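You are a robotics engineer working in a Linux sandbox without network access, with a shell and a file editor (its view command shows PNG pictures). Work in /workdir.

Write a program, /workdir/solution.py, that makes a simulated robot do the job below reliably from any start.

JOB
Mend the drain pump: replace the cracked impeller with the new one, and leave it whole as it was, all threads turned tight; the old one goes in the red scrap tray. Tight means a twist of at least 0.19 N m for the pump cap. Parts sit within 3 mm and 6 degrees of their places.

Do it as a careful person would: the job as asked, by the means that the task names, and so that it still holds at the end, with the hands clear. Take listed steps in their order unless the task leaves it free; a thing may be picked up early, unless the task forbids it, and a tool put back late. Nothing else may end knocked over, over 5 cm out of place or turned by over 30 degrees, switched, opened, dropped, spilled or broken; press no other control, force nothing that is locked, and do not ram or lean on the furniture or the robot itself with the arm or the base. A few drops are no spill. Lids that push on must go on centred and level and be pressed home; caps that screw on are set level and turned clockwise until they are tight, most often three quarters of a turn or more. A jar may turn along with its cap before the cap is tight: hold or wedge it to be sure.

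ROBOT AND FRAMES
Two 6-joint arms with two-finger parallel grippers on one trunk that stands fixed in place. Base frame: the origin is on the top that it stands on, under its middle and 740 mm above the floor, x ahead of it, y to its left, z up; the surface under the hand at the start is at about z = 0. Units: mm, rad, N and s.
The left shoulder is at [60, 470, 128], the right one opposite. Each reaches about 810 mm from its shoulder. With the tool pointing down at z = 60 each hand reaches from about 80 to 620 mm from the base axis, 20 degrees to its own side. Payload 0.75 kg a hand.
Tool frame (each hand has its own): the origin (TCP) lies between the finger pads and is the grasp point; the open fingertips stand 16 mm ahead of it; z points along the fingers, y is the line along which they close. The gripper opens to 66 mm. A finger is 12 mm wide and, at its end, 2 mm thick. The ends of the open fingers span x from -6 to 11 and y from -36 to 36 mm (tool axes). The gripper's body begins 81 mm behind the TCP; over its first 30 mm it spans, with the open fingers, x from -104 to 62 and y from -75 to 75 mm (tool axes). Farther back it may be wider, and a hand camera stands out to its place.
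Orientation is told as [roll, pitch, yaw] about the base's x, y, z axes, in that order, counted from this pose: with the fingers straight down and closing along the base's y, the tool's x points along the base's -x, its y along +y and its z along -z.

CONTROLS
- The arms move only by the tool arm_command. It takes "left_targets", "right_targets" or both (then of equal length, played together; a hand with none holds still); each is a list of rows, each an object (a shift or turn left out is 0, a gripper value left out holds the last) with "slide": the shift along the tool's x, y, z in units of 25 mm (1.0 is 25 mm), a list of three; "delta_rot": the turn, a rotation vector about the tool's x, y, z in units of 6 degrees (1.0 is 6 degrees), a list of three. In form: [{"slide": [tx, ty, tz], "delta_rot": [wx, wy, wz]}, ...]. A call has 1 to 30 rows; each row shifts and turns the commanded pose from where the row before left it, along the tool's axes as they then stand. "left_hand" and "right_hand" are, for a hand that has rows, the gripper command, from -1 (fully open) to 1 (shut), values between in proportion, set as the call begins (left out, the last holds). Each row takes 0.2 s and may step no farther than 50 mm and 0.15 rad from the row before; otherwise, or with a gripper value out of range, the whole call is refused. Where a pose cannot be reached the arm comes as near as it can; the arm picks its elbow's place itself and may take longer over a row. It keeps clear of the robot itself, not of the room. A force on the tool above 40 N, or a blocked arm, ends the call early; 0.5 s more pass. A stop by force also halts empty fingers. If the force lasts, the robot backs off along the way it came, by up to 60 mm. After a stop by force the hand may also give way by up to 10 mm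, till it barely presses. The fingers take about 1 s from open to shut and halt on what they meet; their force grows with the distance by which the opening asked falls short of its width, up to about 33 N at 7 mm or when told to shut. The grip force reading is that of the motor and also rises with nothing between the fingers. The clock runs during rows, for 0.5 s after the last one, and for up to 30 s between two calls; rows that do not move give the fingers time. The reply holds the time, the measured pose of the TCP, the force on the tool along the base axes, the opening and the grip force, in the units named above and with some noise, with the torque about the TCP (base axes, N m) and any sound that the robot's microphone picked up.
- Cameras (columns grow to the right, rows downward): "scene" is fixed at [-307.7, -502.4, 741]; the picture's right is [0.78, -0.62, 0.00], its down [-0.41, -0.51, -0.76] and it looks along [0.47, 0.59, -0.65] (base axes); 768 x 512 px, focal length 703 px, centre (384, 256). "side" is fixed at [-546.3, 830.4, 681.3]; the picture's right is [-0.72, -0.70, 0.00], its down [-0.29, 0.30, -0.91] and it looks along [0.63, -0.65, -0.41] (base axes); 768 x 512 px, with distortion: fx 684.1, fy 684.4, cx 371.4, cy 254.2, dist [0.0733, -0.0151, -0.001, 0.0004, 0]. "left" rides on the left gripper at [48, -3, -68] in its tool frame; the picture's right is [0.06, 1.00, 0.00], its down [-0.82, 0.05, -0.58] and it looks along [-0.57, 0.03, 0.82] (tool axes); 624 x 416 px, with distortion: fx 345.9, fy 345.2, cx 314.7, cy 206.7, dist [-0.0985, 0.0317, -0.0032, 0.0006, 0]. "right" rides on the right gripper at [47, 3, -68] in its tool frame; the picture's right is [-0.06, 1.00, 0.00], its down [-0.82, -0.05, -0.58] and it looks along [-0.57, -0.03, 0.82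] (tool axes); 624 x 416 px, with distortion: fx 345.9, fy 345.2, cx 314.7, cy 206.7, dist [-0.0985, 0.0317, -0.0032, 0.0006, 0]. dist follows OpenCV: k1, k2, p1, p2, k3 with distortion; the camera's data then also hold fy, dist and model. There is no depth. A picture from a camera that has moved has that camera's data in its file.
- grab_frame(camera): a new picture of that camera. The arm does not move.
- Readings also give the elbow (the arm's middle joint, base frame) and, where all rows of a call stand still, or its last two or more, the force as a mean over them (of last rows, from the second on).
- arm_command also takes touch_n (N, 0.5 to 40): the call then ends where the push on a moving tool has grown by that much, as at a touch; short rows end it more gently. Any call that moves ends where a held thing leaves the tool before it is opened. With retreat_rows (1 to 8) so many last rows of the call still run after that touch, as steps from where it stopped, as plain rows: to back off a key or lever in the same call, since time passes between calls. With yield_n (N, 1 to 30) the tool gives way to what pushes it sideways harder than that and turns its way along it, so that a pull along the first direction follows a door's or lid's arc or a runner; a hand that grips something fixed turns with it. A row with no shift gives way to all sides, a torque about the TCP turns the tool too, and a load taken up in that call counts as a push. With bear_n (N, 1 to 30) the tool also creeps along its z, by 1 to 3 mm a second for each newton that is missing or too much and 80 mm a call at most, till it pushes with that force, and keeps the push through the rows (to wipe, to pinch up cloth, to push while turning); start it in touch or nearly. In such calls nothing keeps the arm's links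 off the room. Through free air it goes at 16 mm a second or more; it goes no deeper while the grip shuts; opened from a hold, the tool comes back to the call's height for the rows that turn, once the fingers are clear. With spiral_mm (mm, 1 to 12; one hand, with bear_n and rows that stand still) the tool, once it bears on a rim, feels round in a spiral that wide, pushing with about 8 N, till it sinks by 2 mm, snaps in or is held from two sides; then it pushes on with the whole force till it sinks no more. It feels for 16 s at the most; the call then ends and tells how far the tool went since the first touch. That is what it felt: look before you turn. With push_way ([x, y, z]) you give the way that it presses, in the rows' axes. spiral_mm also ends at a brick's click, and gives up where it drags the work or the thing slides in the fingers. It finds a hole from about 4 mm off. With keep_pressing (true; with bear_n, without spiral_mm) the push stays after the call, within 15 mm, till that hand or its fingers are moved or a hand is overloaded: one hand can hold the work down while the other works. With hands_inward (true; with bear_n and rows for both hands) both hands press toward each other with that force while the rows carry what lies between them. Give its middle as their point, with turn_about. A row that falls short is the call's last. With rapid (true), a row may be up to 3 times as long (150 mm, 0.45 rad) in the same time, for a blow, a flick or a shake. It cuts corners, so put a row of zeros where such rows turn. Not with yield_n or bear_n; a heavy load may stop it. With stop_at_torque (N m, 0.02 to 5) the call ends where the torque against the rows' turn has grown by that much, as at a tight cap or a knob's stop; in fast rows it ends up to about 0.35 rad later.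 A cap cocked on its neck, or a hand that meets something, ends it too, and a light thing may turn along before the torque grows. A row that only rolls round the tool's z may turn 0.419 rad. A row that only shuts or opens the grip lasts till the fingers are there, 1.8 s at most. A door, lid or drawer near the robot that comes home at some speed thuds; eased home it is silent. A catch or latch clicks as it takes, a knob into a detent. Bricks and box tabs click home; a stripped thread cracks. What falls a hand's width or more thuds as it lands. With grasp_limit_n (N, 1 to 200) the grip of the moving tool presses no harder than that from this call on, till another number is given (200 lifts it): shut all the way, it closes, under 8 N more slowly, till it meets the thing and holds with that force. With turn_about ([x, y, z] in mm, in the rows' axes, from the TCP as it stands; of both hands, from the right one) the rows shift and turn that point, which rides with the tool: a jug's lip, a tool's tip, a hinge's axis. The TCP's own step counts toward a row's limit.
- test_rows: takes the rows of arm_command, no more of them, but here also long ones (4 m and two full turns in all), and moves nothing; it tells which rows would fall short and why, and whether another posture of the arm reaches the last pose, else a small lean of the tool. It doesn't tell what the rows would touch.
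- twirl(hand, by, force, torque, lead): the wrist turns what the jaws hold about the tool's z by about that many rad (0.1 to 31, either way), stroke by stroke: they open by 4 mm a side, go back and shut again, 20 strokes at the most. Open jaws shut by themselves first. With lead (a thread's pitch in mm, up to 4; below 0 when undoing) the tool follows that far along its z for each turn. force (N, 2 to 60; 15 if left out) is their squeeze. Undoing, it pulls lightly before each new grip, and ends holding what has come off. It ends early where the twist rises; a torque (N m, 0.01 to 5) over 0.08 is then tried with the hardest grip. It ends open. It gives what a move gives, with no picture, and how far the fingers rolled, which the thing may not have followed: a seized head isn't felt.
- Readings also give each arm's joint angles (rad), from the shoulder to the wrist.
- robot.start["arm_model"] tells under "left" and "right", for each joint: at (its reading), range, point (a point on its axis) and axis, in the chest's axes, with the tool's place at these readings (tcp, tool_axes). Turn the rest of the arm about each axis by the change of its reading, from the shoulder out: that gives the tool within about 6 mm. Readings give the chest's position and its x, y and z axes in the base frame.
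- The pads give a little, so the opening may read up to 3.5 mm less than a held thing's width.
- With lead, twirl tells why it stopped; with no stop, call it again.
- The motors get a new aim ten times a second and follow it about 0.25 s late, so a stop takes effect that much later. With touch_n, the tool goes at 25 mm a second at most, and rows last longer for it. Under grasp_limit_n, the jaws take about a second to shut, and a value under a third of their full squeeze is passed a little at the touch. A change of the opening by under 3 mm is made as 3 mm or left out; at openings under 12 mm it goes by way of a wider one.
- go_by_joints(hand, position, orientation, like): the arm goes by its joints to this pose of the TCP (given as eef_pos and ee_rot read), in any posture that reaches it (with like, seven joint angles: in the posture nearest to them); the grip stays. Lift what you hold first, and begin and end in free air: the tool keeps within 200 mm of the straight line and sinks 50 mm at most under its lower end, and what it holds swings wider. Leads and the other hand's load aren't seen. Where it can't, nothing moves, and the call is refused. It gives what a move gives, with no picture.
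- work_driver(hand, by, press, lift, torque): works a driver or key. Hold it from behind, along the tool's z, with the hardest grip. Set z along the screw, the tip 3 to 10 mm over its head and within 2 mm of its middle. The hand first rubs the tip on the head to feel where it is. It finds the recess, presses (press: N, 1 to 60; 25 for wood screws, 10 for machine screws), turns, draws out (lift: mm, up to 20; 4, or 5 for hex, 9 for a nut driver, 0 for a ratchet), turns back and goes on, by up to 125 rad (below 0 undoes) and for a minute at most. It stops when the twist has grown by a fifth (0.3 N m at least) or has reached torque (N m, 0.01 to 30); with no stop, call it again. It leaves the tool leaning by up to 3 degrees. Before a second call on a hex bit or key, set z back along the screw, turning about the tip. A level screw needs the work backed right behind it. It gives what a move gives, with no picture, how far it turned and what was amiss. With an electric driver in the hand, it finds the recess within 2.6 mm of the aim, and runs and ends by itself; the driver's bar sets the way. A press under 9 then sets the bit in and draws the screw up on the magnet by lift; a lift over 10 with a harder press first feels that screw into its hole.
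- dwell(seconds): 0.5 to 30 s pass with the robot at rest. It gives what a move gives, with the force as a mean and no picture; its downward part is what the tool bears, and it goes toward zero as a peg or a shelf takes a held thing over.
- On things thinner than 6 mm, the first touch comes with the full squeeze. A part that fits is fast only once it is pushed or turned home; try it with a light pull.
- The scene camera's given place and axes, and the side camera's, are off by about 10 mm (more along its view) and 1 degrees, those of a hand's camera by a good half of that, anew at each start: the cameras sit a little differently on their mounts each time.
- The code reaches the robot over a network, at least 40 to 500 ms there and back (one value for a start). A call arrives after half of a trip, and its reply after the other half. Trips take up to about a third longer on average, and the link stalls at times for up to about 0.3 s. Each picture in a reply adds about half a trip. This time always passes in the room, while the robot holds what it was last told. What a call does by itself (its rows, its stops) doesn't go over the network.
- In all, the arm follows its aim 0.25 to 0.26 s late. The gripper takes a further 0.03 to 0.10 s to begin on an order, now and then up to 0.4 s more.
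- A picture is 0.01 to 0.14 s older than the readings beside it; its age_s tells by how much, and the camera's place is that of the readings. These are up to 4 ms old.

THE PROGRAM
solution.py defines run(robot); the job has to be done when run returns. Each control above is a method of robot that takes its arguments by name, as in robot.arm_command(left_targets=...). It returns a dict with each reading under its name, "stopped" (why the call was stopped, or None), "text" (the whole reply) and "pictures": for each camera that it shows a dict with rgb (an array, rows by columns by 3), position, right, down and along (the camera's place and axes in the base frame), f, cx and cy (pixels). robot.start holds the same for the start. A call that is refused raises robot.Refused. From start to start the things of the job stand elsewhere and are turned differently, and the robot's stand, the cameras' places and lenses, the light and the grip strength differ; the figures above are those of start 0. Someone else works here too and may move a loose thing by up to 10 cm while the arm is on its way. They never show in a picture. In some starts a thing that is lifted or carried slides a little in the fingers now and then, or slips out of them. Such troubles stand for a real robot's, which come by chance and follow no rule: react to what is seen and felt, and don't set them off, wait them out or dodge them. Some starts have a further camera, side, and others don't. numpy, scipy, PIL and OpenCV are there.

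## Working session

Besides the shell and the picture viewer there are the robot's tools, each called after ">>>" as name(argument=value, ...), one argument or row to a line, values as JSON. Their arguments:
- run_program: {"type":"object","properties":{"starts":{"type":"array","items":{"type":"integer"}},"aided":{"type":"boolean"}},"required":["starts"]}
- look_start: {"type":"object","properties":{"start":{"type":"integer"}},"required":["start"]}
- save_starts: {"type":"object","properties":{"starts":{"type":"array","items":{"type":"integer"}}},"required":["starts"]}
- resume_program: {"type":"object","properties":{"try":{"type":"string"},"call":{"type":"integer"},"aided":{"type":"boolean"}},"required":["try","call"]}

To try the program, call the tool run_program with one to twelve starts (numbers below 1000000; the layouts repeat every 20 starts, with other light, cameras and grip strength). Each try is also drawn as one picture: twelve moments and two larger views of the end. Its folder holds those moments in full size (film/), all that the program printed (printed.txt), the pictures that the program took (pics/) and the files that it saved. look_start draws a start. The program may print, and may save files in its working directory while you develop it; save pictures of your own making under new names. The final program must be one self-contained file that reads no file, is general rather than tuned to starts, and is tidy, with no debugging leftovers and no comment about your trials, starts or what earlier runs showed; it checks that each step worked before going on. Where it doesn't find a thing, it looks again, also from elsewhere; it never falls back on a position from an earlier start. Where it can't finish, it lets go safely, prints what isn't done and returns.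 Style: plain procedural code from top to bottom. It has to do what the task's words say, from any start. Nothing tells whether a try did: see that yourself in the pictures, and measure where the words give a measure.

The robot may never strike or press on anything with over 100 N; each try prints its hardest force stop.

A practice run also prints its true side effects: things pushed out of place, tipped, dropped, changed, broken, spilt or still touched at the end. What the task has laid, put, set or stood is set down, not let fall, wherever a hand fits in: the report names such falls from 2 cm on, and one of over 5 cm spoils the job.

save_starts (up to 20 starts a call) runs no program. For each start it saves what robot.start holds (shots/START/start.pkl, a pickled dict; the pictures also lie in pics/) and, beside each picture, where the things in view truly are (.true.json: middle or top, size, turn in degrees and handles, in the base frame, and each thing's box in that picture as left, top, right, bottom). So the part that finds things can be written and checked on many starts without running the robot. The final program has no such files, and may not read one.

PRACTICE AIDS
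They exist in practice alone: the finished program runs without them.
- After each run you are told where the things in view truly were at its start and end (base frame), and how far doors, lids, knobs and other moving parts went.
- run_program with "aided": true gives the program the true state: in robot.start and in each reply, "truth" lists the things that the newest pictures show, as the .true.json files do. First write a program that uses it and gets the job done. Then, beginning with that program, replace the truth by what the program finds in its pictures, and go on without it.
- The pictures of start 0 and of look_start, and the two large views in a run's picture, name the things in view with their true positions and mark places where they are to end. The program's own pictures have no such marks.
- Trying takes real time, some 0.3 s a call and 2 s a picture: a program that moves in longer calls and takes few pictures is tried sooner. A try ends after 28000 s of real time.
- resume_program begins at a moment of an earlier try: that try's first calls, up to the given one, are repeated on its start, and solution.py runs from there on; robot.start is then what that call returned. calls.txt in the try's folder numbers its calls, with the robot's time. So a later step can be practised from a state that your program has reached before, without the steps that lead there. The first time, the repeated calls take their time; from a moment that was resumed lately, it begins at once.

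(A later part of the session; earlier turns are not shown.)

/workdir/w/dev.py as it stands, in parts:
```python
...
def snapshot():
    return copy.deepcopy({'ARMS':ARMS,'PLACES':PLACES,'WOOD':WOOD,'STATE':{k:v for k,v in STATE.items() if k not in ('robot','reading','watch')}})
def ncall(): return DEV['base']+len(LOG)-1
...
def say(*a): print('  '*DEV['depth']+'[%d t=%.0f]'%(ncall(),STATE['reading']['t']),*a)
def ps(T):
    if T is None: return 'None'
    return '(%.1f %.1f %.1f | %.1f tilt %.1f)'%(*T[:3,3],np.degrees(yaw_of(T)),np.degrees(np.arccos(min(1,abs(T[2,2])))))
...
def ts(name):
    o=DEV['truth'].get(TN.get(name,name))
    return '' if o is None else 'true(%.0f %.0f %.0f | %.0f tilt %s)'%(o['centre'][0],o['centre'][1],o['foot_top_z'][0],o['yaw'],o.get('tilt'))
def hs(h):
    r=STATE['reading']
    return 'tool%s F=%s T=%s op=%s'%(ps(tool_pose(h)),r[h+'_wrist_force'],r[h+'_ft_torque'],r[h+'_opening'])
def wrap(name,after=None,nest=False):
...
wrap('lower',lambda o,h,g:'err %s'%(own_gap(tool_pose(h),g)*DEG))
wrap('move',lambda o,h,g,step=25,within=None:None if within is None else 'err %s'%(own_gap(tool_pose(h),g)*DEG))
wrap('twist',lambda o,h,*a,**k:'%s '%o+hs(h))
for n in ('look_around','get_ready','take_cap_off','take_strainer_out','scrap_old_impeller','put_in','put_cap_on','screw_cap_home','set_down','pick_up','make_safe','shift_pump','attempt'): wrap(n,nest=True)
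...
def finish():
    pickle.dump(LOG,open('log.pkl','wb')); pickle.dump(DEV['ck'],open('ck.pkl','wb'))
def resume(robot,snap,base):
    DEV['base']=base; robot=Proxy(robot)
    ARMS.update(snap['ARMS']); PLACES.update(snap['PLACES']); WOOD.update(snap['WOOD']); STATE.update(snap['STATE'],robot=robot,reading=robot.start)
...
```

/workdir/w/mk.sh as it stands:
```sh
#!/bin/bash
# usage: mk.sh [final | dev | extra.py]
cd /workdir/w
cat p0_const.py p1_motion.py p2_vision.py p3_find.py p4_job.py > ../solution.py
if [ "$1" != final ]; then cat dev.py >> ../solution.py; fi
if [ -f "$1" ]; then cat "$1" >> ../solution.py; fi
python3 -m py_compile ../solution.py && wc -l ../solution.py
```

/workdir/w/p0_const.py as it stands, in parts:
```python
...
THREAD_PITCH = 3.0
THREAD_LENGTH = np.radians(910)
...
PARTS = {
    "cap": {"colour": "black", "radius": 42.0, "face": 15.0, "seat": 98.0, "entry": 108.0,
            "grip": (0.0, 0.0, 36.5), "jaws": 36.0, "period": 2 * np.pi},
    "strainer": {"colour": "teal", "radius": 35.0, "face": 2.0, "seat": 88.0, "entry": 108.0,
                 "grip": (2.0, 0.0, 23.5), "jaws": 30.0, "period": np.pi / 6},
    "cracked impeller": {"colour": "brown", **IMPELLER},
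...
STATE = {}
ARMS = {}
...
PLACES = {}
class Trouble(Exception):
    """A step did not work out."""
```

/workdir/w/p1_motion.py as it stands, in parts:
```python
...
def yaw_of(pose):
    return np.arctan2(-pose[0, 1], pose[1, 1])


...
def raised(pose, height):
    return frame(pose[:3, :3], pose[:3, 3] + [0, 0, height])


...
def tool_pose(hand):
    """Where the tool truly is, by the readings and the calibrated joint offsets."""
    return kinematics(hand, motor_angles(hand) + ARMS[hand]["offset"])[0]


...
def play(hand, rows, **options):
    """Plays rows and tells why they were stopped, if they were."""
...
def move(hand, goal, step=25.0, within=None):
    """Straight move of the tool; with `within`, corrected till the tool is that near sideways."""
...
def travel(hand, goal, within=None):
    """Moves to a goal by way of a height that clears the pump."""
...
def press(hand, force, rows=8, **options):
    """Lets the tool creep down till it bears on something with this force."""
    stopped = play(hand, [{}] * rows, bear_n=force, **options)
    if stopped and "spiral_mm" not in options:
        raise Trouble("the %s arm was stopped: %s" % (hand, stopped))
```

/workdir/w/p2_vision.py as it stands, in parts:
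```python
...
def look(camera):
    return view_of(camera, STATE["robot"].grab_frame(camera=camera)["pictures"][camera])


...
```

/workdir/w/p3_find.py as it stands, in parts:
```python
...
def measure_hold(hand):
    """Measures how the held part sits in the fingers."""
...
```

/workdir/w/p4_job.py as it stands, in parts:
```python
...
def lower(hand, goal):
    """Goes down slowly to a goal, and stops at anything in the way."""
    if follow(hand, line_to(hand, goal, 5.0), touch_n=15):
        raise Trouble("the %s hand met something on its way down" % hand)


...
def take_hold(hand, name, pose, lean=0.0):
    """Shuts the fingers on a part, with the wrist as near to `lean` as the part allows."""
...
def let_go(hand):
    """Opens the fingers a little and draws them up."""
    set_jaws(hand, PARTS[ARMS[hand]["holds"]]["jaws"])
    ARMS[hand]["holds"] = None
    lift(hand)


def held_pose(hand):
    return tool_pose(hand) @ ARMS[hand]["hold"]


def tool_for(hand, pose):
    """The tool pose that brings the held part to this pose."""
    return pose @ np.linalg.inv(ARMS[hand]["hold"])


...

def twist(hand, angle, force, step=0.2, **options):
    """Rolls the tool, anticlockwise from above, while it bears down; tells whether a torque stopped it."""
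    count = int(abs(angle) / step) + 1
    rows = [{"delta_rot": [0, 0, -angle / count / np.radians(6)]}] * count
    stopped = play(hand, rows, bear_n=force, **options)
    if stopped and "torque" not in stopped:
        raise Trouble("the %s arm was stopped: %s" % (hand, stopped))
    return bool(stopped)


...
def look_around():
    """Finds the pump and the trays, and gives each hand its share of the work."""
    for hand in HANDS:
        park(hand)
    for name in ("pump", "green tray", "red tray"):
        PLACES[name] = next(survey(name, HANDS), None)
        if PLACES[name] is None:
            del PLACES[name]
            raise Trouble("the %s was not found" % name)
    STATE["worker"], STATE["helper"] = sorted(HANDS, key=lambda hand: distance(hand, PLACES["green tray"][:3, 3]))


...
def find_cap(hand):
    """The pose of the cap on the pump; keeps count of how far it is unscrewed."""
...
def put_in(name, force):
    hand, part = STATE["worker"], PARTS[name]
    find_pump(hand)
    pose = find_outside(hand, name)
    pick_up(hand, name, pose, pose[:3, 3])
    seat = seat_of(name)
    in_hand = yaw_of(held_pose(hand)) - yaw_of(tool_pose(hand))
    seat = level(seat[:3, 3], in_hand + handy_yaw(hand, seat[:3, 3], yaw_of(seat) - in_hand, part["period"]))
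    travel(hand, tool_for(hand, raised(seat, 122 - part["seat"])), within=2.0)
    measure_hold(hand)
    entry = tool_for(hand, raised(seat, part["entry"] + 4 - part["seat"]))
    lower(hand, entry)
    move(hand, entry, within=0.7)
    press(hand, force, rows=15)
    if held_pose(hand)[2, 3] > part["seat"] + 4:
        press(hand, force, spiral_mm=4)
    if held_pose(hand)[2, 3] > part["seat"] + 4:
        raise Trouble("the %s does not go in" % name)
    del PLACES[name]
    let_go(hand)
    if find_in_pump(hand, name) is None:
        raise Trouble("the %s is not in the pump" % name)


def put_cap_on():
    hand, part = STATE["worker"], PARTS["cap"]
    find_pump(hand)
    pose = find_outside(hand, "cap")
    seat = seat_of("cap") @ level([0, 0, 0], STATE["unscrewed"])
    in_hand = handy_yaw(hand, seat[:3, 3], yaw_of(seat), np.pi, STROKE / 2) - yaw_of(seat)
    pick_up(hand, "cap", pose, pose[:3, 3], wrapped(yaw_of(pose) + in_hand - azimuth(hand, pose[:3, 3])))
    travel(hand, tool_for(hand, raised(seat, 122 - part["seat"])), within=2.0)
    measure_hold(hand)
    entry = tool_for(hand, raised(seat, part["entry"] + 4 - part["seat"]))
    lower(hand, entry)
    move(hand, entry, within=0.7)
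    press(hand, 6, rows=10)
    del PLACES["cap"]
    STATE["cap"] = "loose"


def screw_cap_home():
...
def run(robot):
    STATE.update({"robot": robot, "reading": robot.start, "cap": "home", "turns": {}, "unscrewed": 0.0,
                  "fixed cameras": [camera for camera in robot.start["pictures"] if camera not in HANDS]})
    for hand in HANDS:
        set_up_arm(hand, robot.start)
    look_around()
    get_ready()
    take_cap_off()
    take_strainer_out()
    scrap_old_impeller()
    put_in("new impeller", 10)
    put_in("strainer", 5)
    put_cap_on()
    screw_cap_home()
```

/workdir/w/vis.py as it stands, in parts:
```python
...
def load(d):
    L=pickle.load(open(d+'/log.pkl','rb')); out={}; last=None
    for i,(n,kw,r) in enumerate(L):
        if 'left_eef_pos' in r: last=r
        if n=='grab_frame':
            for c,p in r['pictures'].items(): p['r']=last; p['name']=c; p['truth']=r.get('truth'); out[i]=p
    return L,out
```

```bash
cd /workdir/w && grep -n "setcmd" -A4 xlib.py | head; python3 - <<'EOF'
s=open('p4_job.py').read()
s=s.replace('''def twist(''','''def ease_down(hand, seat):
    """Lowers the held part toward its seat in short steps, each aimed anew; gives the height that is left."""
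    heights = [held_pose(hand)[2, 3] - seat[2, 3]]
    while heights[-1] > 2 and (len(heights) < 4 or heights[-1] < heights[-4] - 2):
        move(hand, tool_for(hand, raised(seat, max(heights[-1] - 2.5, 0))))
        heights.append(held_pose(hand)[2, 3] - seat[2, 3])
    return heights[-1]


def insert(hand, seat, force):
    """Brings the held part over the pump and presses it onto its seat."""
    name = ARMS[hand]["holds"]
    travel(hand, tool_for(hand, raised(seat, 122 - seat[2, 3])), within=2.0)
    measure_hold(hand)
    entry = tool_for(hand, raised(seat, PARTS[name]["entry"] + 6 - seat[2, 3]))
    lower(hand, entry)
    move(hand, entry, within=0.8)
    for _ in range(4):
        if ease_down(hand, seat) < 4:
            press(hand, force)
            return
        press(hand, 8, spiral_mm=4)
    raise Trouble("the %s does not go in" % name)


def twist(''')
a=s.index('    travel(hand, tool_for(hand, raised(seat, 122 - part["seat"])), within=2.0)\n    measure_hold(hand)\n    entry = tool_for(hand, raised(seat, part["entry"] + 4 - part["seat"]))\n    lower(hand, entry)\n    move(hand, entry, within=0.7)\n    press(hand, force, rows=15)')
b=s.index('    del PLACES[name]\n    let_go')
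s=s[:a]+'    insert(hand, seat, force)\n'+s[b:]
a=s.index('    travel(hand, tool_for(hand, raised(seat, 122 - part["seat"])), within=2.0)')
b=s.index('    del PLACES["cap"]')
s=s[:a]+'    insert(hand, raised(seat, THREAD_PITCH * THREAD_LENGTH / (2 * np.pi)), 6)\n'+s[b:]
s=s.replace('put_in("new impeller", 10)','put_in("new impeller", 20)').replace('put_in("strainer", 5)','put_in("strainer", 10)')
open('p4_job.py','w').write(s)
s=open('dev.py').read()
s=s.replace("wrap('twist'","wrap('ease_down',lambda o,h,*a:'left %.1f '%o+hs(h)+' held'+ps(held_pose(h)))\nwrap('twist'")
s=s.replace("None if within is None else 'err","None if within is None and not DEV.get('v') else 'err")
s+='''
def resumed(try_,call,body):
    def run(robot):
        ck=pickle.load(open('/workdir/runs/%s/ck.pkl'%try_,'rb')); resume(robot,ck[call][1],call)
        try: body()
        except Exception: traceback.print_exc(file=__import__('sys').stdout)
        finally: mark('end'); finish()
    return run
def mark(lab): say('mark',lab); DEV['ck'][ncall()]=(lab,snapshot())
'''
open('dev.py','w').write(s)
EOF
cat > x1.py <<'EOF'
def body():
    DEV['v']=1
    put_in("strainer",10)
    put_cap_on()
    look('left'); print(ts('cap'),ts('pump')); mark('capon')
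    DEV['v']=0
    screw_cap_home()
run=resumed('015_start0',270,body)
EOF
./mk.sh x1.py
```

```text
71:def setcmd(d):
72-    S['cmd']=pickle.load(open('/workdir/runs/'+d+'/cmd.pkl','rb'))
1152 ../solution.py
```

>>> resume_program(
  try="runs/015_start0",
  call=270,
  aided=true,
)

```text
start 0: the program ran to its end; ended at 612 s after 142 calls; force stops 0; side effects: none; picture: runs/016_start0/film.png
truly, at the start (base frame, mm): drain pump middle [255.0, 39.0, 54.0], turned -66.0 degrees; new impeller middle [204.0, 296.0, 17.0], turned -108.0 degrees; pump cap middle [255.0, 39.0, 115.0], turned -66.0 degrees; pump scrap top [258.0, -250.0, 4.0], turned -70.0 degrees; pump leaflet middle [509.0, 132.0, 133.0], turned -95.0 degrees; red scrap tray middle [258.0, -250.0, 6.0], turned -70.0 degrees; green spares tray middle [258.0, 325.0, 6.0], turned -108.0 degrees
truly, at the end (base frame, mm): drain pump middle [255.0, 39.0, 54.0], turned -66.0 degrees; new impeller middle [255.0, 39.0, 73.0], turned -155.0 degrees; pump cap middle [255.0, 39.0, 115.0], turned 23.0 degrees; cracked impeller middle [258.0, -248.0, 17.0], turned -131.0 degrees; pump scrap top [258.0, -250.0, 4.0], turned -70.0 degrees; pump leaflet middle [509.0, 132.0, 133.0], turned -95.0 degrees; green spares tray middle [258.0, 325.0, 6.0], turned -108.0 degrees; red scrap tray middle [258.0, -250.0, 6.0], turned -70.0 degrees
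e tool(260.0 44.0 133.5 | -143.9 tilt 1.6) F=[0.5, -2.1, 10.2] T=[0.28, 0.38, 0.03] op=13.0
  [387 t=567] find_pump['left'] (260.6 44.4 0.0 | 115.0 tilt 0.0) true(255 39 0 | -66 tilt 0) off=[-0.05  0.01  0.26 -2.03 -0.11 -1.63]
  [387 t=567] colour_share['cap'] 0.95
  [387 t=567] find_in_pump['left', 'cap'] (260.8 44.3 99.4 | -141.5 tilt 0.0)true(255 39 100 | -142 tilt 0)
  [387 t=567] find_cap['left'] unscrewed 284.3
  [389 t=573] move['left']{'step': 30, 'within': 1.5} err [-0.6  -1.08 -1.19  0.31  0.1   0.13]
  [390 t=575] lower['left'] err [-0.68  1.44  0.92 -0.15 -0.02 -0.01]
  [391 t=576] move['left']{'within': 1.0} err [ 0.49 -0.22 -2.39  0.26 -0.03 -0.03]
  [392 t=578] take_hold['left', 'cap', np.float64(1.239183768915974)] tool(261.2 44.6 133.7 | 38.5 tilt 0.1) F=[3.3, -10.5, 0.6] T=[0.26, 0.06, 0.0] op=13.0 tcp in part [-0.51  0.02 34.31] tilt [0.14 0.03]
  [393 t=581] twist['left', np.float64(-2.478367537831948), 8]{'stop_at_torque': 0.25} False tool(259.5 42.8 132.1 | -103.1 tilt 2.1) F=[0.6, -2.4, 15.3] T=[0.42, 0.46, 0.02] op=13.0
  [399 t=588] find_pump['left'] (260.7 44.8 0.0 | 115.0 tilt 0.0) true(255 39 0 | -66 tilt 0) off=[-0.05  0.01  0.26 -2.03 -0.11 -1.63]
  [399 t=588] colour_share['cap'] 0.96
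  [399 t=588] find_in_pump['left', 'cap'] (260.8 44.6 98.3 | 77.4 tilt 0.0)true(255 39 98 | 76 tilt 0)
  [399 t=588] find_cap['left'] unscrewed 143.1
  [401 t=596] move['left']{'step': 30, 'within': 1.5} err [ 0.47 -0.97 -2.13  0.25  0.3  -0.2 ]
  [402 t=598] lower['left'] err [-2.03  1.73  2.17 -0.17 -0.28  0.24]
  [404 t=600] move['left']{'within': 1.0} err [ 0.29  0.08  0.99 -0.1  -0.16 -0.06]
  [405 t=601] take_hold['left', 'cap', np.float64(1.239183768915974)] tool(260.4 45.1 135.8 | 77.3 tilt 0.2) F=[3.3, -6.8, 0.9] T=[0.07, 0.0, -0.02] op=13.0 tcp in part [ 0.38 -0.05 37.47] tilt [0.17 0.07]
      [406] !! ['stopped in row 6 (left hand): the torque grew by the amount asked; the commanded pose is now the measured one']
  [406 t=603] twist['left', np.float64(-1.9984075104776302), 8]{'stop_at_torque': 0.25} True tool(261.2 44.8 135.2 | 24.5 tilt 1.2) F=[-1.4, 2.7, -1.0] T=[-0.05, -0.04, -0.35] op=13.0
  [412 t=611] find_pump['left'] (260.5 44.9 0.0 | 115.0 tilt 0.0) true(255 39 0 | -66 tilt 0) off=[-0.05  0.01  0.27 -2.03 -0.11 -1.63]
  [412 t=611] colour_share['cap'] 0.98
  [412 t=611] find_in_pump['left', 'cap'] (260.6 44.6 97.6 | 24.1 tilt 0.0)true(255 39 98 | 23 tilt 0)
  [412 t=611] find_cap['left'] unscrewed 89.9
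[412 t=611] mark end
```

```bash
cd /workdir && cut -c1-230 runs/016_start0/printed.txt | grep -v -e colour_share -e "'step': 30, 'within': 1.5" | head -130
```

```text
[270 t=398] > put_in['strainer', 10]
  [272 t=400] move['left'] err [-0.68  0.38 -1.03  0.11 -0.46 -0.07]
  [273 t=401] move['left']{'step': 30, 'within': None} err [ 2.22  0.61  1.44  0.03  0.54 -0.07]
  [274 t=401] find_pump['left'] (260.5 44.1 0.0 | 114.9 tilt 0.0) true(255 39 0 | -66 tilt 0) off=[-0.05 -0.01  0.25 -2.03 -0.13 -1.63]
  [276 t=404] move['left']{'step': 30, 'within': None} err [-1.69 -0.18  1.18  0.26  0.65  0.11]
  [278 t=406] move['left']{'step': 30, 'within': None} err [-1.29 -0.58 -2.06  0.16 -0.34 -0.34]
  [279 t=406] find_outside['left', 'strainer'] (97.2 162.0 1.1 | 7.3 tilt 0.0)true(93 160 0 | -83 tilt 0)
  [279 t=406] > pick_up['left', 'strainer']
    [283 t=412] lower['left'] err [ 3.42  1.37  2.98  0.19  0.77 -0.36]
    [284 t=413] move['left']{'within': 1.0} err [ 0.81  0.07 -0.11 -0.36 -0.02  0.05]
    [285 t=414] take_hold['left', 'strainer', 0.0] tool(97.5 159.7 24.2 | -82.6 tilt 0.4) F=[-0.4, -1.3, 4.9] T=[-0.09, 0.08, 0.01] op=12.4 tcp in part [ 0.15 -2.31 23.09] tilt [ 0.14 -0.36]
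    [286 t=418] move['left']{'step': 10} err [-4.01  0.09 -2.92  0.07 -0.19  0.16]
    [287 t=418] measure_hold['left'] tcp in part [-0.03 -2.61 22.51] tilt [-0.32 -0.47] held(96.8 166.5 139.6 | 7.5 tilt 0.7)true(92 163 138 | -83 tilt 0)
  [288 t=421] move['left']{'step': 30} err [ 0.49  1.75 -0.94 -0.31 -0.44  0.28]
  [289 t=422] move['left']{'step': 30, 'within': 2.0} err [ 1.73  0.87  0.16 -0.19  0.32 -0.46]
  [290 t=422] measure_hold['left'] tcp in part [ 0.18 -2.85 22.7 ] tilt [ 0.02 -0.54] held(260.3 42.0 122.0 | 24.9 tilt 0.7)true(256 37 120 | -66 tilt 1)
  [291 t=423] lower['left'] err [ 0.29 -1.09  1.84  0.03  0.12  0.32]
  [292 t=424] move['left']{'within': 0.8} err [-0.15 -0.21 -1.36  0.08 -0.03 -0.49]
  [293 t=425] move['left'] err [ 0.3   0.25  0.29  0.02 -0.1   0.48]
  [294 t=426] move['left'] err [ 1.16  0.76 -0.33 -0.15 -0.02 -0.4 ]
  [295 t=427] move['left'] err [-0.35 -0.03 -0.26  0.14  0.12  0.25]
  [296 t=428] move['left'] err [-0.36 -0.01  1.59  0.02  0.09 -0.44]
  [297 t=429] move['left'] err [-0.44 -0.1  -3.49  0.05 -0.5   0.54]
  [298 t=430] move['left'] err [ 0.38  0.7  -0.36 -0.16  0.09 -0.6 ]
  [299 t=431] move['left'] err [-0.53 -0.16  1.54  0.12  0.12  0.3 ]
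  [300 t=432] move['left'] err [-0.72 -0.02  0.4   0.06 -0.13 -0.32]
  [301 t=434] move['left'] err [-0.66 -0.21  0.18 -0.07 -0.39  0.31]
  [301 t=434] ease_down['left'] left 1.8 tool(261.8 42.3 112.4 | -64.3 tilt 0.7) F=[-3.0, 5.3, 1.6] T=[0.2, 0.06, -0.05] op=12.4 held(260.3 44.9 89.8 | 25.7 tilt 0.4)
  [302 t=436] press['left', 10] tool(261.5 40.7 112.0 | -64.1 tilt 0.6) F=[-2.3, 2.8, 10.7] T=[0.3, -0.01, -0.03] op=12.4 held(260.1 43.1 89.3 | 25.8 tilt 0.3)
  [304 t=439] move['left']{'step': 10} err [-1.84  0.67 -3.71  0.23 -0.71  0.02]
  [306 t=442] move['left']{'step': 30, 'within': None} err [ 1.18  0.23 -0.35 -0.1   0.07 -0.13]
  [307 t=442] find_pump['left'] (260.4 44.3 0.0 | 115.0 tilt 0.0) true(255 39 0 | -66 tilt 0) off=[-0.05 -0.02  0.24 -2.03 -0.12 -1.63]
  [308 t=444] move['left']{'step': 30} err [-1.54 -1.19 -0.85  0.02 -0.16  0.09]
  [309 t=445] move['left']{'step': 30, 'within': None} err [ 2.09 -0.43  3.02 -0.08  0.6   0.16]
  [310 t=445] find_in_pump['left', 'strainer'] (260.4 44.3 88.0 | 116.5 tilt 0.0)true(256 39 88 | -64 tilt 0)
[310 t=445] > put_cap_on[]
  [312 t=447] move['left'] err [-0.89 -0.14 -1.55  0.11 -0.52 -0.14]
  [313 t=448] move['left']{'step': 30, 'within': None} err [ 1.44 -0.06  2.71 -0.08  0.47 -0.01]
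  [314 t=448] find_pump['left'] (260.6 44.1 0.0 | 114.9 tilt 0.0) true(255 39 0 | -66 tilt 0) off=[-0.05 -0.02  0.23 -2.04 -0.11 -1.63]
  [316 t=451] move['left']{'step': 30, 'within': None} err [ 0.65 -2.02  1.63  0.03  0.46  0.03]
  [318 t=453] move['left']{'step': 30, 'within': None} err [-0.31  0.97  0.38 -0.   -0.32 -0.02]
  [319 t=453] find_outside['left', 'cap'] (201.9 172.8 0.1 | 116.2 tilt 0.0)true(198 169 0 | 115 tilt 0)
  [319 t=453] > pick_up['left', 'cap', np.float64(0.012310648054448592)]
    [323 t=459] lower['left'] err [3.35 0.21 0.55 0.02 0.15 0.06]
    [324 t=460] move['left']{'within': 1.0} err [-0.23  0.71  0.75 -0.09  0.38  0.05]
    [325 t=461] take_hold['left', 'cap', np.float64(0.012310648054448592)] tool(201.4 172.9 37.3 | -63.8 tilt 0.4) F=[0.6, -3.1, 0.4] T=[-0.12, -0.06, 0.03] op=13.0 tcp in part [ 0.33 -0.06 37.24] tilt [-0.38 -0.09]
    [326 t=465] move['left']{'step': 10} err [-1.4  -0.03 -3.91  0.18 -0.83 -0.11]
    [327 t=465] measure_hold['left'] tcp in part [ 0.7   0.13 37.2 ] tilt [-0.53  0.02] held(200.9 174.5 123.9 | 116.1 tilt 1.4)true(197 170 123 | 115 tilt 1)
  [328 t=469] move['left']{'step': 30, 'within': 2.0} err [ 1.06 -0.24  0.21  0.23 -0.23  0.16]
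  [329 t=469] measure_hold['left'] tcp in part [ 0.82  0.08 36.98] tilt [-0.63  0.  ] held(261.3 44.8 122.4 | -157.2 tilt 0.4)true(257 40 121 | -158 tilt 0)
  [330 t=470] lower['left'] err [ 0.46  1.8   1.66 -0.38 -0.02  0.17]
  [331 t=471] move['left']{'within': 0.8} err [-0.24  0.   -1.4   0.03  0.08 -0.08]
  [332 t=472] move['left'] err [ 0.04 -0.12  0.1   0.03  0.07 -0.21]
  [333 t=473] move['left'] err [-0.23  0.52  0.98  0.03 -0.1  -0.1 ]
  [334 t=474] move['left'] err [-0.64 -0.09  0.31  0.02 -0.1  -0.12]
  [334 t=474] ease_down['left'] left 0.9 tool(259.2 43.6 143.5 | 22.5 tilt 0.5) F=[0.8, -5.2, 11.0] T=[0.29, 0.43, -0.05] op=13.0 held(259.9 43.9 106.5 | -157.5 tilt 0.1)
  [335 t=476] press['left', 6] tool(259.2 43.6 143.5 | 22.5 tilt 0.7) F=[0.5, -4.4, 9.1] T=[0.27, 0.34, -0.05] op=13.0 held(260.0 43.9 106.5 | -157.5 tilt 0.1)
true(255 39 105 | -158 tilt 0) true(255 39 0 | -66 tilt 0)
[336 t=476] mark capon
[336 t=476] > screw_cap_home[]
  [337 t=480] twist['left', np.float64(-2.478367537831948), 8]{'stop_at_torque': 0.25} False tool(260.4 44.5 142.0 | -118.2 tilt 0.7) F=[0.4, 0.7, 10.7] T=[0.06, 0.34, 0.03] op=13.0
  [342 t=486] find_pump['left'] (260.3 44.3 0.0 | 114.8 tilt 0.0) true(255 39 0 | -66 tilt 0) off=[-0.05 -0.01  0.24 -2.03 -0.11 -1.63]
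  [342 t=486] find_in_pump['left', 'cap'] (260.5 44.4 104.6 | 61.7 tilt 0.0)true(255 39 104 | 61 tilt 0)
  [342 t=486] find_cap['left'] unscrewed 847.7
  [345 t=495] lower['left'] err [-0.97  1.12  0.21 -0.36 -0.05  0.01]
  [346 t=496] move['left']{'within': 1.0} err [-0.46 -0.07 -0.31  0.06 -0.05 -0.5 ]
  [347 t=497] take_hold['left', 'cap', np.float64(1.239183768915974)] tool(260.4 44.3 140.3 | 61.2 tilt 0.2) F=[2.8, -7.8, 5.2] T=[0.23, 0.02, -0.02] op=13.0 tcp in part [-0.18 -0.11 35.68] tilt [0.11 0.18]
  [348 t=500] twist['left', np.float64(-2.478367537831948), 8]{'stop_at_torque': 0.25} False tool(260.2 43.2 139.3 | -79.7 tilt 0.9) F=[1.2, -1.0, 7.2] T=[-0.05, 0.27, 0.02] op=13.0
  [353 t=506] find_pump['left'] (260.6 44.4 0.0 | 115.1 tilt 0.0) true(255 39 0 | -66 tilt 0) off=[-0.05 -0.01  0.25 -2.03 -0.11 -1.63]
  [353 t=506] find_in_pump['left', 'cap'] (260.8 44.3 103.1 | -79.5 tilt 0.0)true(255 39 103 | -80 tilt 0)
  [353 t=506] find_cap['left'] unscrewed 706.2
  [356 t=511] lower['left'] err [ 1.75 -0.88  2.2   0.06  0.51  0.16]
  [357 t=512] move['left']{'within': 1.0} err [ 0.69 -0.17  1.33  0.05  0.22 -0.07]
  [358 t=513] take_hold['left', 'cap', np.float64(1.239183768915974)] tool(259.8 44.0 140.1 | -79.8 tilt 0.2) F=[1.3, -1.4, 4.7] T=[0.04, 0.15, 0.06] op=13.0 tcp in part [ 0.08 -0.1  36.95] tilt [0.07 0.16]
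  [359 t=516] twist['left', np.float64(-2.478367537831948), 8]{'stop_at_torque': 0.25} False tool(260.2 43.4 138.9 | 138.9 tilt 0.4) F=[0.5, -1.9, 12.4] T=[0.14, 0.25, 0.02] op=13.0
  [364 t=526] find_pump['left'] (260.4 44.6 0.0 | 114.9 tilt 0.0) true(255 39 0 | -66 tilt 0) off=[-0.05 -0.    0.25 -2.03 -0.11 -1.63]
  [364 t=526] find_in_pump['left', 'cap'] (260.6 44.4 101.7 | 139.4 tilt 0.0)true(255 39 102 | 138 tilt 0)
  [364 t=526] find_cap['left'] unscrewed 565.2
  [367 t=532] lower['left'] err [ 1.28 -0.47  1.29 -0.01  0.24  0.13]
  [368 t=533] move['left']{'within': 1.0} err [ 0.1   0.01 -1.01 -0.01  0.17 -0.23]
  [369 t=534] take_hold['left', 'cap', np.float64(1.239183768915974)] tool(260.1 43.7 136.9 | -40.8 tilt 0.3) F=[1.1, 0.2, 3.2] T=[-0.02, -0.02, -0.03] op=13.0 tcp in part [-0.11 -0.15 35.16] tilt [-0.07 -0.24]
  [370 t=538] twist['left', np.float64(-2.478367537831948), 8]{'stop_at_torque': 0.25} False tool(259.9 43.7 135.9 | 177.6 tilt 0.7) F=[-2.8, 3.7, 8.8] T=[0.07, 0.21, 0.03] op=13.0
  [375 t=546] find_pump['left'] (260.4 44.7 0.0 | 114.8 tilt 0.0) true(255 39 0 | -66 tilt 0) off=[-0.05  0.    0.25 -2.03 -0.11 -1.63]
  [375 t=546] find_in_pump['left', 'cap'] (260.7 44.4 100.4 | -2.4 tilt 0.0)true(255 39 101 | -3 tilt 0)
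  [375 t=546] find_cap['left'] unscrewed 423.5
  [378 t=553] lower['left'] err [ 0.64  1.76  1.59 -0.19  0.15  0.1 ]
  [379 t=554] move['left']{'within': 1.0} err [-0.65 -0.1  -2.11  0.1  -0.16 -0.38]
  [380 t=555] take_hold['left', 'cap', np.float64(1.239183768915974)] tool(259.9 44.0 134.7 | -2.8 tilt 0.2) F=[5.5, -12.3, -0.2] T=[0.19, 0.13, 0.02] op=13.0 tcp in part [-0.74  0.11 34.28] tilt [ 0.03 -0.18]
  [381 t=558] twist['left', np.float64(-2.478367537831948), 8]{'stop_at_torque': 0.25} False tool(260.0 44.0 133.5 | -143.9 tilt 1.6) F=[0.5, -2.1, 10.2] T=[0.28, 0.38, 0.03] op=13.0
  [387 t=567] find_pump['left'] (260.6 44.4 0.0 | 115.0 tilt 0.0) true(255 39 0 | -66 tilt 0) off=[-0.05  0.01  0.26 -2.03 -0.11 -1.63]
  [387 t=567] find_in_pump['left', 'cap'] (260.8 44.3 99.4 | -141.5 tilt 0.0)true(255 39 100 | -142 tilt 0)
  [387 t=567] find_cap['left'] unscrewed 284.3
  [390 t=575] lower['left'] err [-0.68  1.44  0.92 -0.15 -0.02 -0.01]
  [391 t=576] move['left']{'within': 1.0} err [ 0.49 -0.22 -2.39  0.26 -0.03 -0.03]
  [392 t=578] take_hold['left', 'cap', np.float64(1.239183768915974)] tool(261.2 44.6 133.7 | 38.5 tilt 0.1) F=[3.3, -10.5, 0.6] T=[0.26, 0.06, 0.0] op=13.0 tcp in part [-0.51  0.02 34.31] tilt [0.14 0.03]
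  [393 t=581] twist['left', np.float64(-2.478367537831948), 8]{'stop_at_torque': 0.25} False tool(259.5 42.8 132.1 | -103.1 tilt 2.1) F=[0.6, -2.4, 15.3] T=[0.42, 0.46, 0.02] op=13.0
  [399 t=588] find_pump['left'] (260.7 44.8 0.0 | 115.0 tilt 0.0) true(255 39 0 | -66 tilt 0) off=[-0.05  0.01  0.26 -2.03 -0.11 -1.63]
  [399 t=588] find_in_pump['left', 'cap'] (260.8 44.6 98.3 | 77.4 tilt 0.0)true(255 39 98 | 76 tilt 0)
  [399 t=588] find_cap['left'] unscrewed 143.1
  [402 t=598] lower['left'] err [-2.03  1.73  2.17 -0.17 -0.28  0.24]
  [404 t=600] move['left']{'within': 1.0} err [ 0.29  0.08  0.99 -0.1  -0.16 -0.06]
  [405 t=601] take_hold['left', 'cap', np.float64(1.239183768915974)] tool(260.4 45.1 135.8 | 77.3 tilt 0.2) F=[3.3, -6.8, 0.9] T=[0.07, 0.0, -0.02] op=13.0 tcp in part [ 0.38 -0.05 37.47] tilt [0.17 0.07]
      [406] !! ['stopped in row 6 (left hand): the torque grew by the amount asked; the commanded pose is now the measured one']
  [406 t=603] twist['left', np.float64(-1.9984075104776302), 8]{'stop_at_torque': 0.25} True tool(261.2 44.8 135.2 | 24.5 tilt 1.2) F=[-1.4, 2.7, -1.0] T=[-0.05, -0.04, -0.35] op=13.0
  [412 t=611] find_pump['left'] (260.5 44.9 0.0 | 115.0 tilt 0.0) true(255 39 0 | -66 tilt 0) off=[-0.05  0.01  0.27 -2.03 -0.11 -1.63]
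  [412 t=611] find_in_pump['left', 'cap'] (260.6 44.6 97.6 | 24.1 tilt 0.0)true(255 39 98 | 23 tilt 0)
  [412 t=611] find_cap['left'] unscrewed 89.9
[412 t=611] mark end
```

```bash
cd /workdir/w && cat > x2.py <<'EOF'
def body():
    h='left'
    take_hold(h,'cap',find_cap(h),0.0)
    def steps(n,deg,force):
        for k in range(n):
            rows=[{"delta_rot":[0,0,-deg/6]},{},{},{}]
            play(h,rows,**({'bear_n':force,'keep_pressing':True} if force else {}))
            r=STATE['reading']; print('  %d yaw %.1f Tz %.2f F %s z %.1f'%(ncall(),np.degrees(yaw_of(tool_pose(h))),r[h+'_ft_torque'][2],r[h+'_wrist_force'],tool_pose(h)[2,3]))
        look('scene'); print(ts('cap'),ts('pump'))
    steps(14,2,8)
    steps(18,-2,8)
    steps(8,-2,8)
    steps(8,-2,8)
    steps(6,-2,15)
    steps(6,-2,25)
    let_go(h); find_cap(h)
run=resumed('016_start0',412,body)
EOF
./mk.sh x2.py; tail -3 ../runs/016_start0/calls.txt
```

```text
1161 ../solution.py
410 607.5 s arm_command
411 611.4 s arm_command
412 611.5 s grab_frame
```

>>> resume_program(
  try="runs/016_start0",
  call=412,
  aided=true,
)

```text
start 0: the program ran to its end; ended at 719 s after 81 calls; force stops 0; side effects: none; picture: runs/017_start0/film.png
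truly, at the start (base frame, mm): drain pump middle [255.0, 39.0, 54.0], turned -66.0 degrees; new impeller middle [204.0, 296.0, 17.0], turned -108.0 degrees; pump cap middle [255.0, 39.0, 115.0], turned -66.0 degrees; pump scrap top [258.0, -250.0, 4.0], turned -70.0 degrees; pump leaflet middle [509.0, 132.0, 133.0], turned -95.0 degrees; red scrap tray middle [258.0, -250.0, 6.0], turned -70.0 degrees; green spares tray middle [258.0, 325.0, 6.0], turned -108.0 degrees
truly, at the end (base frame, mm): drain pump middle [257.0, 38.0, 54.0], turned -68.0 degrees; coin strainer middle [257.0, 38.0, 97.0], turned -66.0 degrees; pump cap middle [257.0, 38.0, 115.0], turned 19.0 degrees; cracked impeller middle [258.0, -248.0, 17.0], turned -131.0 degrees; pump scrap top [258.0, -250.0, 4.0], turned -70.0 degrees; pump leaflet middle [509.0, 132.0, 133.0], turned -95.0 degrees; green spares tray middle [258.0, 325.0, 6.0], turned -108.0 degrees; red scrap tray middle [258.0, -250.0, 6.0], turned -70.0 degrees
F [-0.3, -2.5, 11.5] z 131.7
  462 yaw 7.9 Tz 0.93 F [0.4, -4.0, 9.4] z 131.5
  463 yaw 6.2 Tz 1.00 F [-0.6, -4.3, 12.6] z 131.5
true(255 39 98 | 21 tilt 0) true(255 39 0 | -66 tilt 0)
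  465 yaw 4.6 Tz 1.07 F [0.3, -2.0, 14.0] z 131.5
  466 yaw 3.0 Tz 1.12 F [-1.3, -1.0, 11.0] z 131.5
  467 yaw 1.5 Tz 1.21 F [-1.9, -0.9, 11.9] z 131.5
  468 yaw -0.2 Tz 1.33 F [-2.6, -0.2, 12.5] z 131.4
  469 yaw -1.4 Tz 1.37 F [-4.4, 1.8, 9.0] z 131.4
  470 yaw -3.0 Tz 1.53 F [-4.7, 1.4, 11.3] z 131.4
  471 yaw -4.4 Tz 1.57 F [-2.9, 1.4, 10.5] z 131.4
  472 yaw -5.4 Tz 1.75 F [-4.4, 1.9, 10.7] z 131.4
true(255 39 98 | 20 tilt 0) true(255 39 0 | -66 tilt 0)
      [474] !! ['stops so far: 1', 'stopped in row 4 (left hand): the arm was blocked; the commanded pose is now the measured one']
  474 yaw -4.2 Tz 0.50 F [-2.5, 4.6, -2.6] z 131.4
      [475] !! ['stops so far: 1']
  475 yaw -4.2 Tz 0.78 F [-2.5, 3.2, 17.2] z 131.1
      [476] !! ['stops so far: 1']
  476 yaw -4.3 Tz 1.00 F [-4.3, 5.1, 17.6] z 131.1
      [477] !! ['stops so far: 1']
  477 yaw -4.5 Tz 1.29 F [-5.7, 5.7, 18.2] z 131.1
      [478] !! ['stops so far: 1']
  478 yaw -4.8 Tz 1.50 F [-4.2, 5.2, 16.7] z 131.1
      [479] !! ['stops so far: 1']
  479 yaw -6.5 Tz 1.54 F [-4.0, 4.3, 18.3] z 131.0
true(256 39 98 | 20 tilt 0) true(256 39 0 | -67 tilt 0)
      [481] !! ['stops so far: 1']
  481 yaw -7.4 Tz 1.72 F [-5.2, 7.8, 30.0] z 130.9
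      [482] !! ['stops so far: 1']
  482 yaw -9.5 Tz 1.73 F [-4.5, 6.6, 29.6] z 130.6
      [483] !! ['stops so far: 2', 'stopped in row 3 (left hand): the arm was blocked; the commanded pose is now the measured one']
  483 yaw -7.4 Tz 0.45 F [-3.0, 2.4, -3.1] z 130.7
      [484] !! ['stops so far: 2']
  484 yaw -7.4 Tz 0.89 F [-5.4, 9.1, 25.0] z 130.5
      [485] !! ['stops so far: 2']
  485 yaw -7.4 Tz 0.99 F [-6.2, 10.6, 27.2] z 130.5
      [486] !! ['stops so far: 2']
  486 yaw -7.6 Tz 1.32 F [-6.4, 10.5, 27.3] z 130.4
true(257 39 98 | 19 tilt 0) true(257 39 0 | -68 tilt 0)
      [488] !! ['stops so far: 2']
      [489] !! ['stops so far: 2']
      [490] !! ['stops so far: 2']
      [491] !! ['stops so far: 2']
      [492] !! ['stops so far: 2']
[493 t=719] find_pump['left'] (261.9 44.0 0.0 | 113.3 tilt 0.0) true(257 38 0 | -68 tilt 0) off=[-0.05  0.02  0.27 -2.03 -0.11 -1.63]
[493 t=719] colour_share['cap'] 0.98
[493 t=719] find_in_pump['left', 'cap'] (262.0 43.8 97.6 | 19.6 tilt 0.0)true(257 38 98 | 19 tilt 0)
[493 t=719] find_cap['left'] unscrewed 87.0
[493 t=719] mark end
```

```bash
cd /workdir && cut -c1-200 runs/017_start0/printed.txt | head -58; python3 - <<'EOF'
import pickle
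L=pickle.load(open('/workdir/runs/016_start0/log.pkl','rb'))
for i in (406-270,407-270,393-270): print(L[i][1].keys(), L[i][2]['stopped'],'\n',L[i][2]['text'])
EOF
```

```text
[415 t=613] find_pump['left'] (260.5 44.6 0.0 | 115.0 tilt 0.0) true(255 39 0 | -66 tilt 0) off=[-0.05  0.01  0.27 -2.03 -0.11 -1.63]
[415 t=613] colour_share['cap'] 0.98
[415 t=613] find_in_pump['left', 'cap'] (260.6 44.4 97.5 | 23.5 tilt 0.0)true(255 39 98 | 23 tilt 0)
[415 t=613] find_cap['left'] unscrewed 89.3
[418 t=620] move['left']{'step': 30, 'within': 1.5} err [ 0.37  0.59  0.15  0.   -0.09  0.03]
[419 t=622] lower['left'] err [ 0.38  1.84  2.66 -0.46  0.02 -0.06]
[420 t=623] move['left']{'within': 1.0} err [ 0.08  0.7  -1.81 -0.22  0.12 -0.15]
[421 t=625] take_hold['left', 'cap', 0.0] tool(260.9 44.1 132.0 | 23.5 tilt 0.2) F=[-0.4, 0.1, 5.3] T=[-0.05, 0.1, -0.01] op=13.0 tcp in part [ 0.12  0.03 34.51] tilt [-0.23 -0.05]
  422 yaw 24.1 Tz -0.26 F [0.1, 1.1, 15.9] z 131.9
  423 yaw 25.0 Tz -0.41 F [-1.6, 4.4, 9.1] z 131.9
  424 yaw 27.2 Tz -0.41 F [-1.4, 5.0, 12.7] z 131.9
  425 yaw 28.7 Tz -0.43 F [0.5, 4.1, 8.6] z 132.0
  426 yaw 31.2 Tz -0.33 F [-1.5, 4.4, 12.8] z 132.0
  427 yaw 33.4 Tz -0.28 F [-2.4, 8.1, 7.8] z 132.0
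  428 yaw 35.9 Tz -0.30 F [-2.3, 7.2, 11.0] z 132.0
  429 yaw 37.6 Tz -0.27 F [-1.9, 4.7, 8.4] z 132.0
  430 yaw 39.9 Tz -0.23 F [-1.4, 3.9, 14.2] z 132.0
  431 yaw 42.1 Tz -0.23 F [-1.4, 4.6, 9.1] z 132.0
  432 yaw 44.3 Tz -0.16 F [-1.1, 3.4, 13.1] z 132.0
  433 yaw 46.3 Tz -0.16 F [-2.1, 5.8, 5.1] z 132.1
  434 yaw 49.0 Tz -0.09 F [-2.0, 6.1, 12.7] z 132.1
  435 yaw 50.9 Tz -0.09 F [-3.2, 6.9, 8.9] z 132.1
true(255 39 98 | 49 tilt 0) true(255 39 0 | -66 tilt 0)
  437 yaw 50.6 Tz 0.04 F [-1.0, 4.5, 9.0] z 132.1
  438 yaw 48.4 Tz 0.09 F [-0.3, 2.0, 13.2] z 132.1
  439 yaw 46.7 Tz 0.03 F [-0.8, 2.2, 13.8] z 132.1
  440 yaw 44.7 Tz 0.12 F [-0.5, 1.6, 12.9] z 132.1
  441 yaw 43.0 Tz 0.15 F [0.0, 1.5, 13.7] z 132.1
  442 yaw 41.2 Tz 0.16 F [-0.9, 2.0, 12.5] z 132.0
  443 yaw 39.0 Tz 0.21 F [-3.8, 7.5, 10.6] z 132.0
  444 yaw 37.1 Tz 0.27 F [-0.8, 2.7, 9.0] z 132.0
  445 yaw 35.5 Tz 0.23 F [-1.0, 1.3, 12.0] z 132.0
  446 yaw 33.6 Tz 0.28 F [-1.2, 2.4, 9.8] z 132.0
  447 yaw 31.6 Tz 0.32 F [-1.0, 2.5, 12.0] z 132.0
  448 yaw 29.7 Tz 0.34 F [-0.2, 0.1, 12.7] z 131.9
  449 yaw 28.1 Tz 0.35 F [-0.3, -0.3, 14.0] z 131.9
  450 yaw 26.1 Tz 0.35 F [-0.9, 0.6, 10.7] z 131.9
  451 yaw 24.0 Tz 0.36 F [-0.5, -0.6, 14.8] z 131.9
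  452 yaw 22.1 Tz 0.40 F [-1.8, 3.9, 11.1] z 131.8
  453 yaw 20.3 Tz 0.43 F [-1.5, 2.9, 8.2] z 131.8
  454 yaw 19.6 Tz 0.56 F [-0.4, 0.0, 13.4] z 131.8
true(255 39 98 | 21 tilt 0) true(255 39 0 | -66 tilt 0)
  456 yaw 18.3 Tz 0.71 F [-1.9, 1.3, 10.0] z 131.8
  457 yaw 16.4 Tz 0.66 F [0.3, -0.4, 9.1] z 131.8
  458 yaw 14.5 Tz 0.72 F [-0.6, -1.8, 12.5] z 131.7
  459 yaw 12.7 Tz 0.76 F [0.2, -2.2, 12.5] z 131.7
  460 yaw 11.2 Tz 0.80 F [-0.3, -1.1, 10.6] z 131.7
  461 yaw 9.4 Tz 0.90 F [-0.3, -2.5, 11.5] z 131.7
  462 yaw 7.9 Tz 0.93 F [0.4, -4.0, 9.4] z 131.5
  463 yaw 6.2 Tz 1.00 F [-0.6, -4.3, 12.6] z 131.5
true(255 39 98 | 21 tilt 0) true(255 39 0 | -66 tilt 0)
  465 yaw 4.6 Tz 1.07 F [0.3, -2.0, 14.0] z 131.5
  466 yaw 3.0 Tz 1.12 F [-1.3, -1.0, 11.0] z 131.5
  467 yaw 1.5 Tz 1.21 F [-1.9, -0.9, 11.9] z 131.5
  468 yaw -0.2 Tz 1.33 F [-2.6, -0.2, 12.5] z 131.4
  469 yaw -1.4 Tz 1.37 F [-4.4, 1.8, 9.0] z 131.4
  470 yaw -3.0 Tz 1.53 F [-4.7, 1.4, 11.3] z 131.4
  471 yaw -4.4 Tz 1.57 F [-2.9, 1.4, 10.5] z 131.4
dict_keys(['left_targets', 'bear_n', 'stop_at_torque']) stopped in row 6 (left hand): the torque grew by the amount asked; the commanded pose is now the measured one 
 t: 602.6
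left_eef_pos: [254.8, 40.9, 136.8]
left_ee_rot: [-0.024, 0.035, 0.461]
left_wrist_force: [-1.4, 2.7, -1.0]
left_ft_torque: [-0.05, -0.04, -0.35]
left_opening: 13.0
left_grip_force: 33.0
left_joint angles: [1.129, 0.393, 0.0, 1.332, 0.037, 1.393, 1.585]
left_elbow: [131.9, 316.2, 381.9]
right_eef_pos: [285.7, -441.2, 246.0]
right_ee_rot: [0.028, 0.03, 0.539]
right_wrist_force: [0.5, 0.0, 0.1]
right_ft_torque: [0.02, 0.01, 0.02]
right_opening: 65.5
right_grip_force: 0.0
right_joint angles: [0.115, -0.407, 0.0, 1.916, 0.012, 1.672, -0.424]
right_elbow: [-4.0, -476.8, 426.8]
left joints allow a turn about the tool's z of: [4.538, -1.396]
chest position: [0.2, 0.2, 127.9]
chest axes: [[1.0, 0.0, 0.0], [0.0, 1.0, 0.0], [0.0, 0.0, 1.0]]
stopped in row 6 (left hand): the torque grew by the amount asked; the commanded pose is now the measured one
dict_keys(['left_targets', 'left_hand']) None 
 t: 603.8
left_eef_pos: [254.8, 40.9, 136.9]
left_ee_rot: [-0.023, 0.037, 0.508]
left_wrist_force: [-1.5, 2.8, -1.5]
left_mean force: [-1.3, 3.1, -1.36]
left_ft_torque: [-0.19, -0.03, 0.01]
left_opening: 36.0
left_grip_force: 0.0
left_joint angles: [1.129, 0.393, 0.0, 1.332, 0.037, 1.393, 1.632]
left_elbow: [131.9, 316.2, 381.9]
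right_eef_pos: [285.7, -441.2, 246.0]
right_ee_rot: [0.028, 0.03, 0.539]
right_wrist_force: [0.6, 0.6, 0.2]
right_mean force: [0.28, -0.34, 0.02]
right_ft_torque: [0.01, -0.01, 0.01]
right_opening: 65.5
right_grip_force: 0.1
right_joint angles: [0.115, -0.407, 0.0, 1.916, 0.012, 1.672, -0.424]
right_elbow: [-4.0, -476.8, 426.8]
left joints allow a turn about the tool's z of: [4.538, -1.396]
chest position: [0.2, 0.2, 127.9]
chest axes: [[1.0, 0.0, 0.0], [0.0, 1.0, 0.0], [0.0, 0.0, 1.0]]
dict_keys(['left_targets', 'bear_n', 'stop_at_torque']) None 
 t: 580.7
left_eef_pos: [253.2, 39.0, 133.7]
left_ee_rot: [-0.009, -0.056, -1.766]
left_wrist_force: [0.6, -2.4, 15.3]
left_ft_torque: [0.42, 0.46, 0.02]
left_opening: 13.0
left_grip_force: 32.7
left_joint angles: [1.133, 0.387, 0.0, 1.351, 0.042, 1.365, -0.642]
left_elbow: [132.0, 316.9, 382.8]
right_eef_pos: [285.7, -441.2, 246.0]
right_ee_rot: [0.028, 0.03, 0.539]
right_wrist_force: [0.2, -0.4, 1.1]
right_ft_torque: [0.0, 0.0, -0.01]
right_opening: 65.5
right_grip_force: 0.1
right_joint angles: [0.115, -0.407, 0.0, 1.916, 0.012, 1.672, -0.424]
right_elbow: [-4.0, -476.8, 426.8]
left joints allow a turn about the tool's z of: [2.269, -3.665]
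chest position: [0.2, 0.2, 127.9]
chest axes: [[1.0, 0.0, 0.0001], [0.0, 1.0, 0.0], [-0.0001, 0.0, 1.0]]
```

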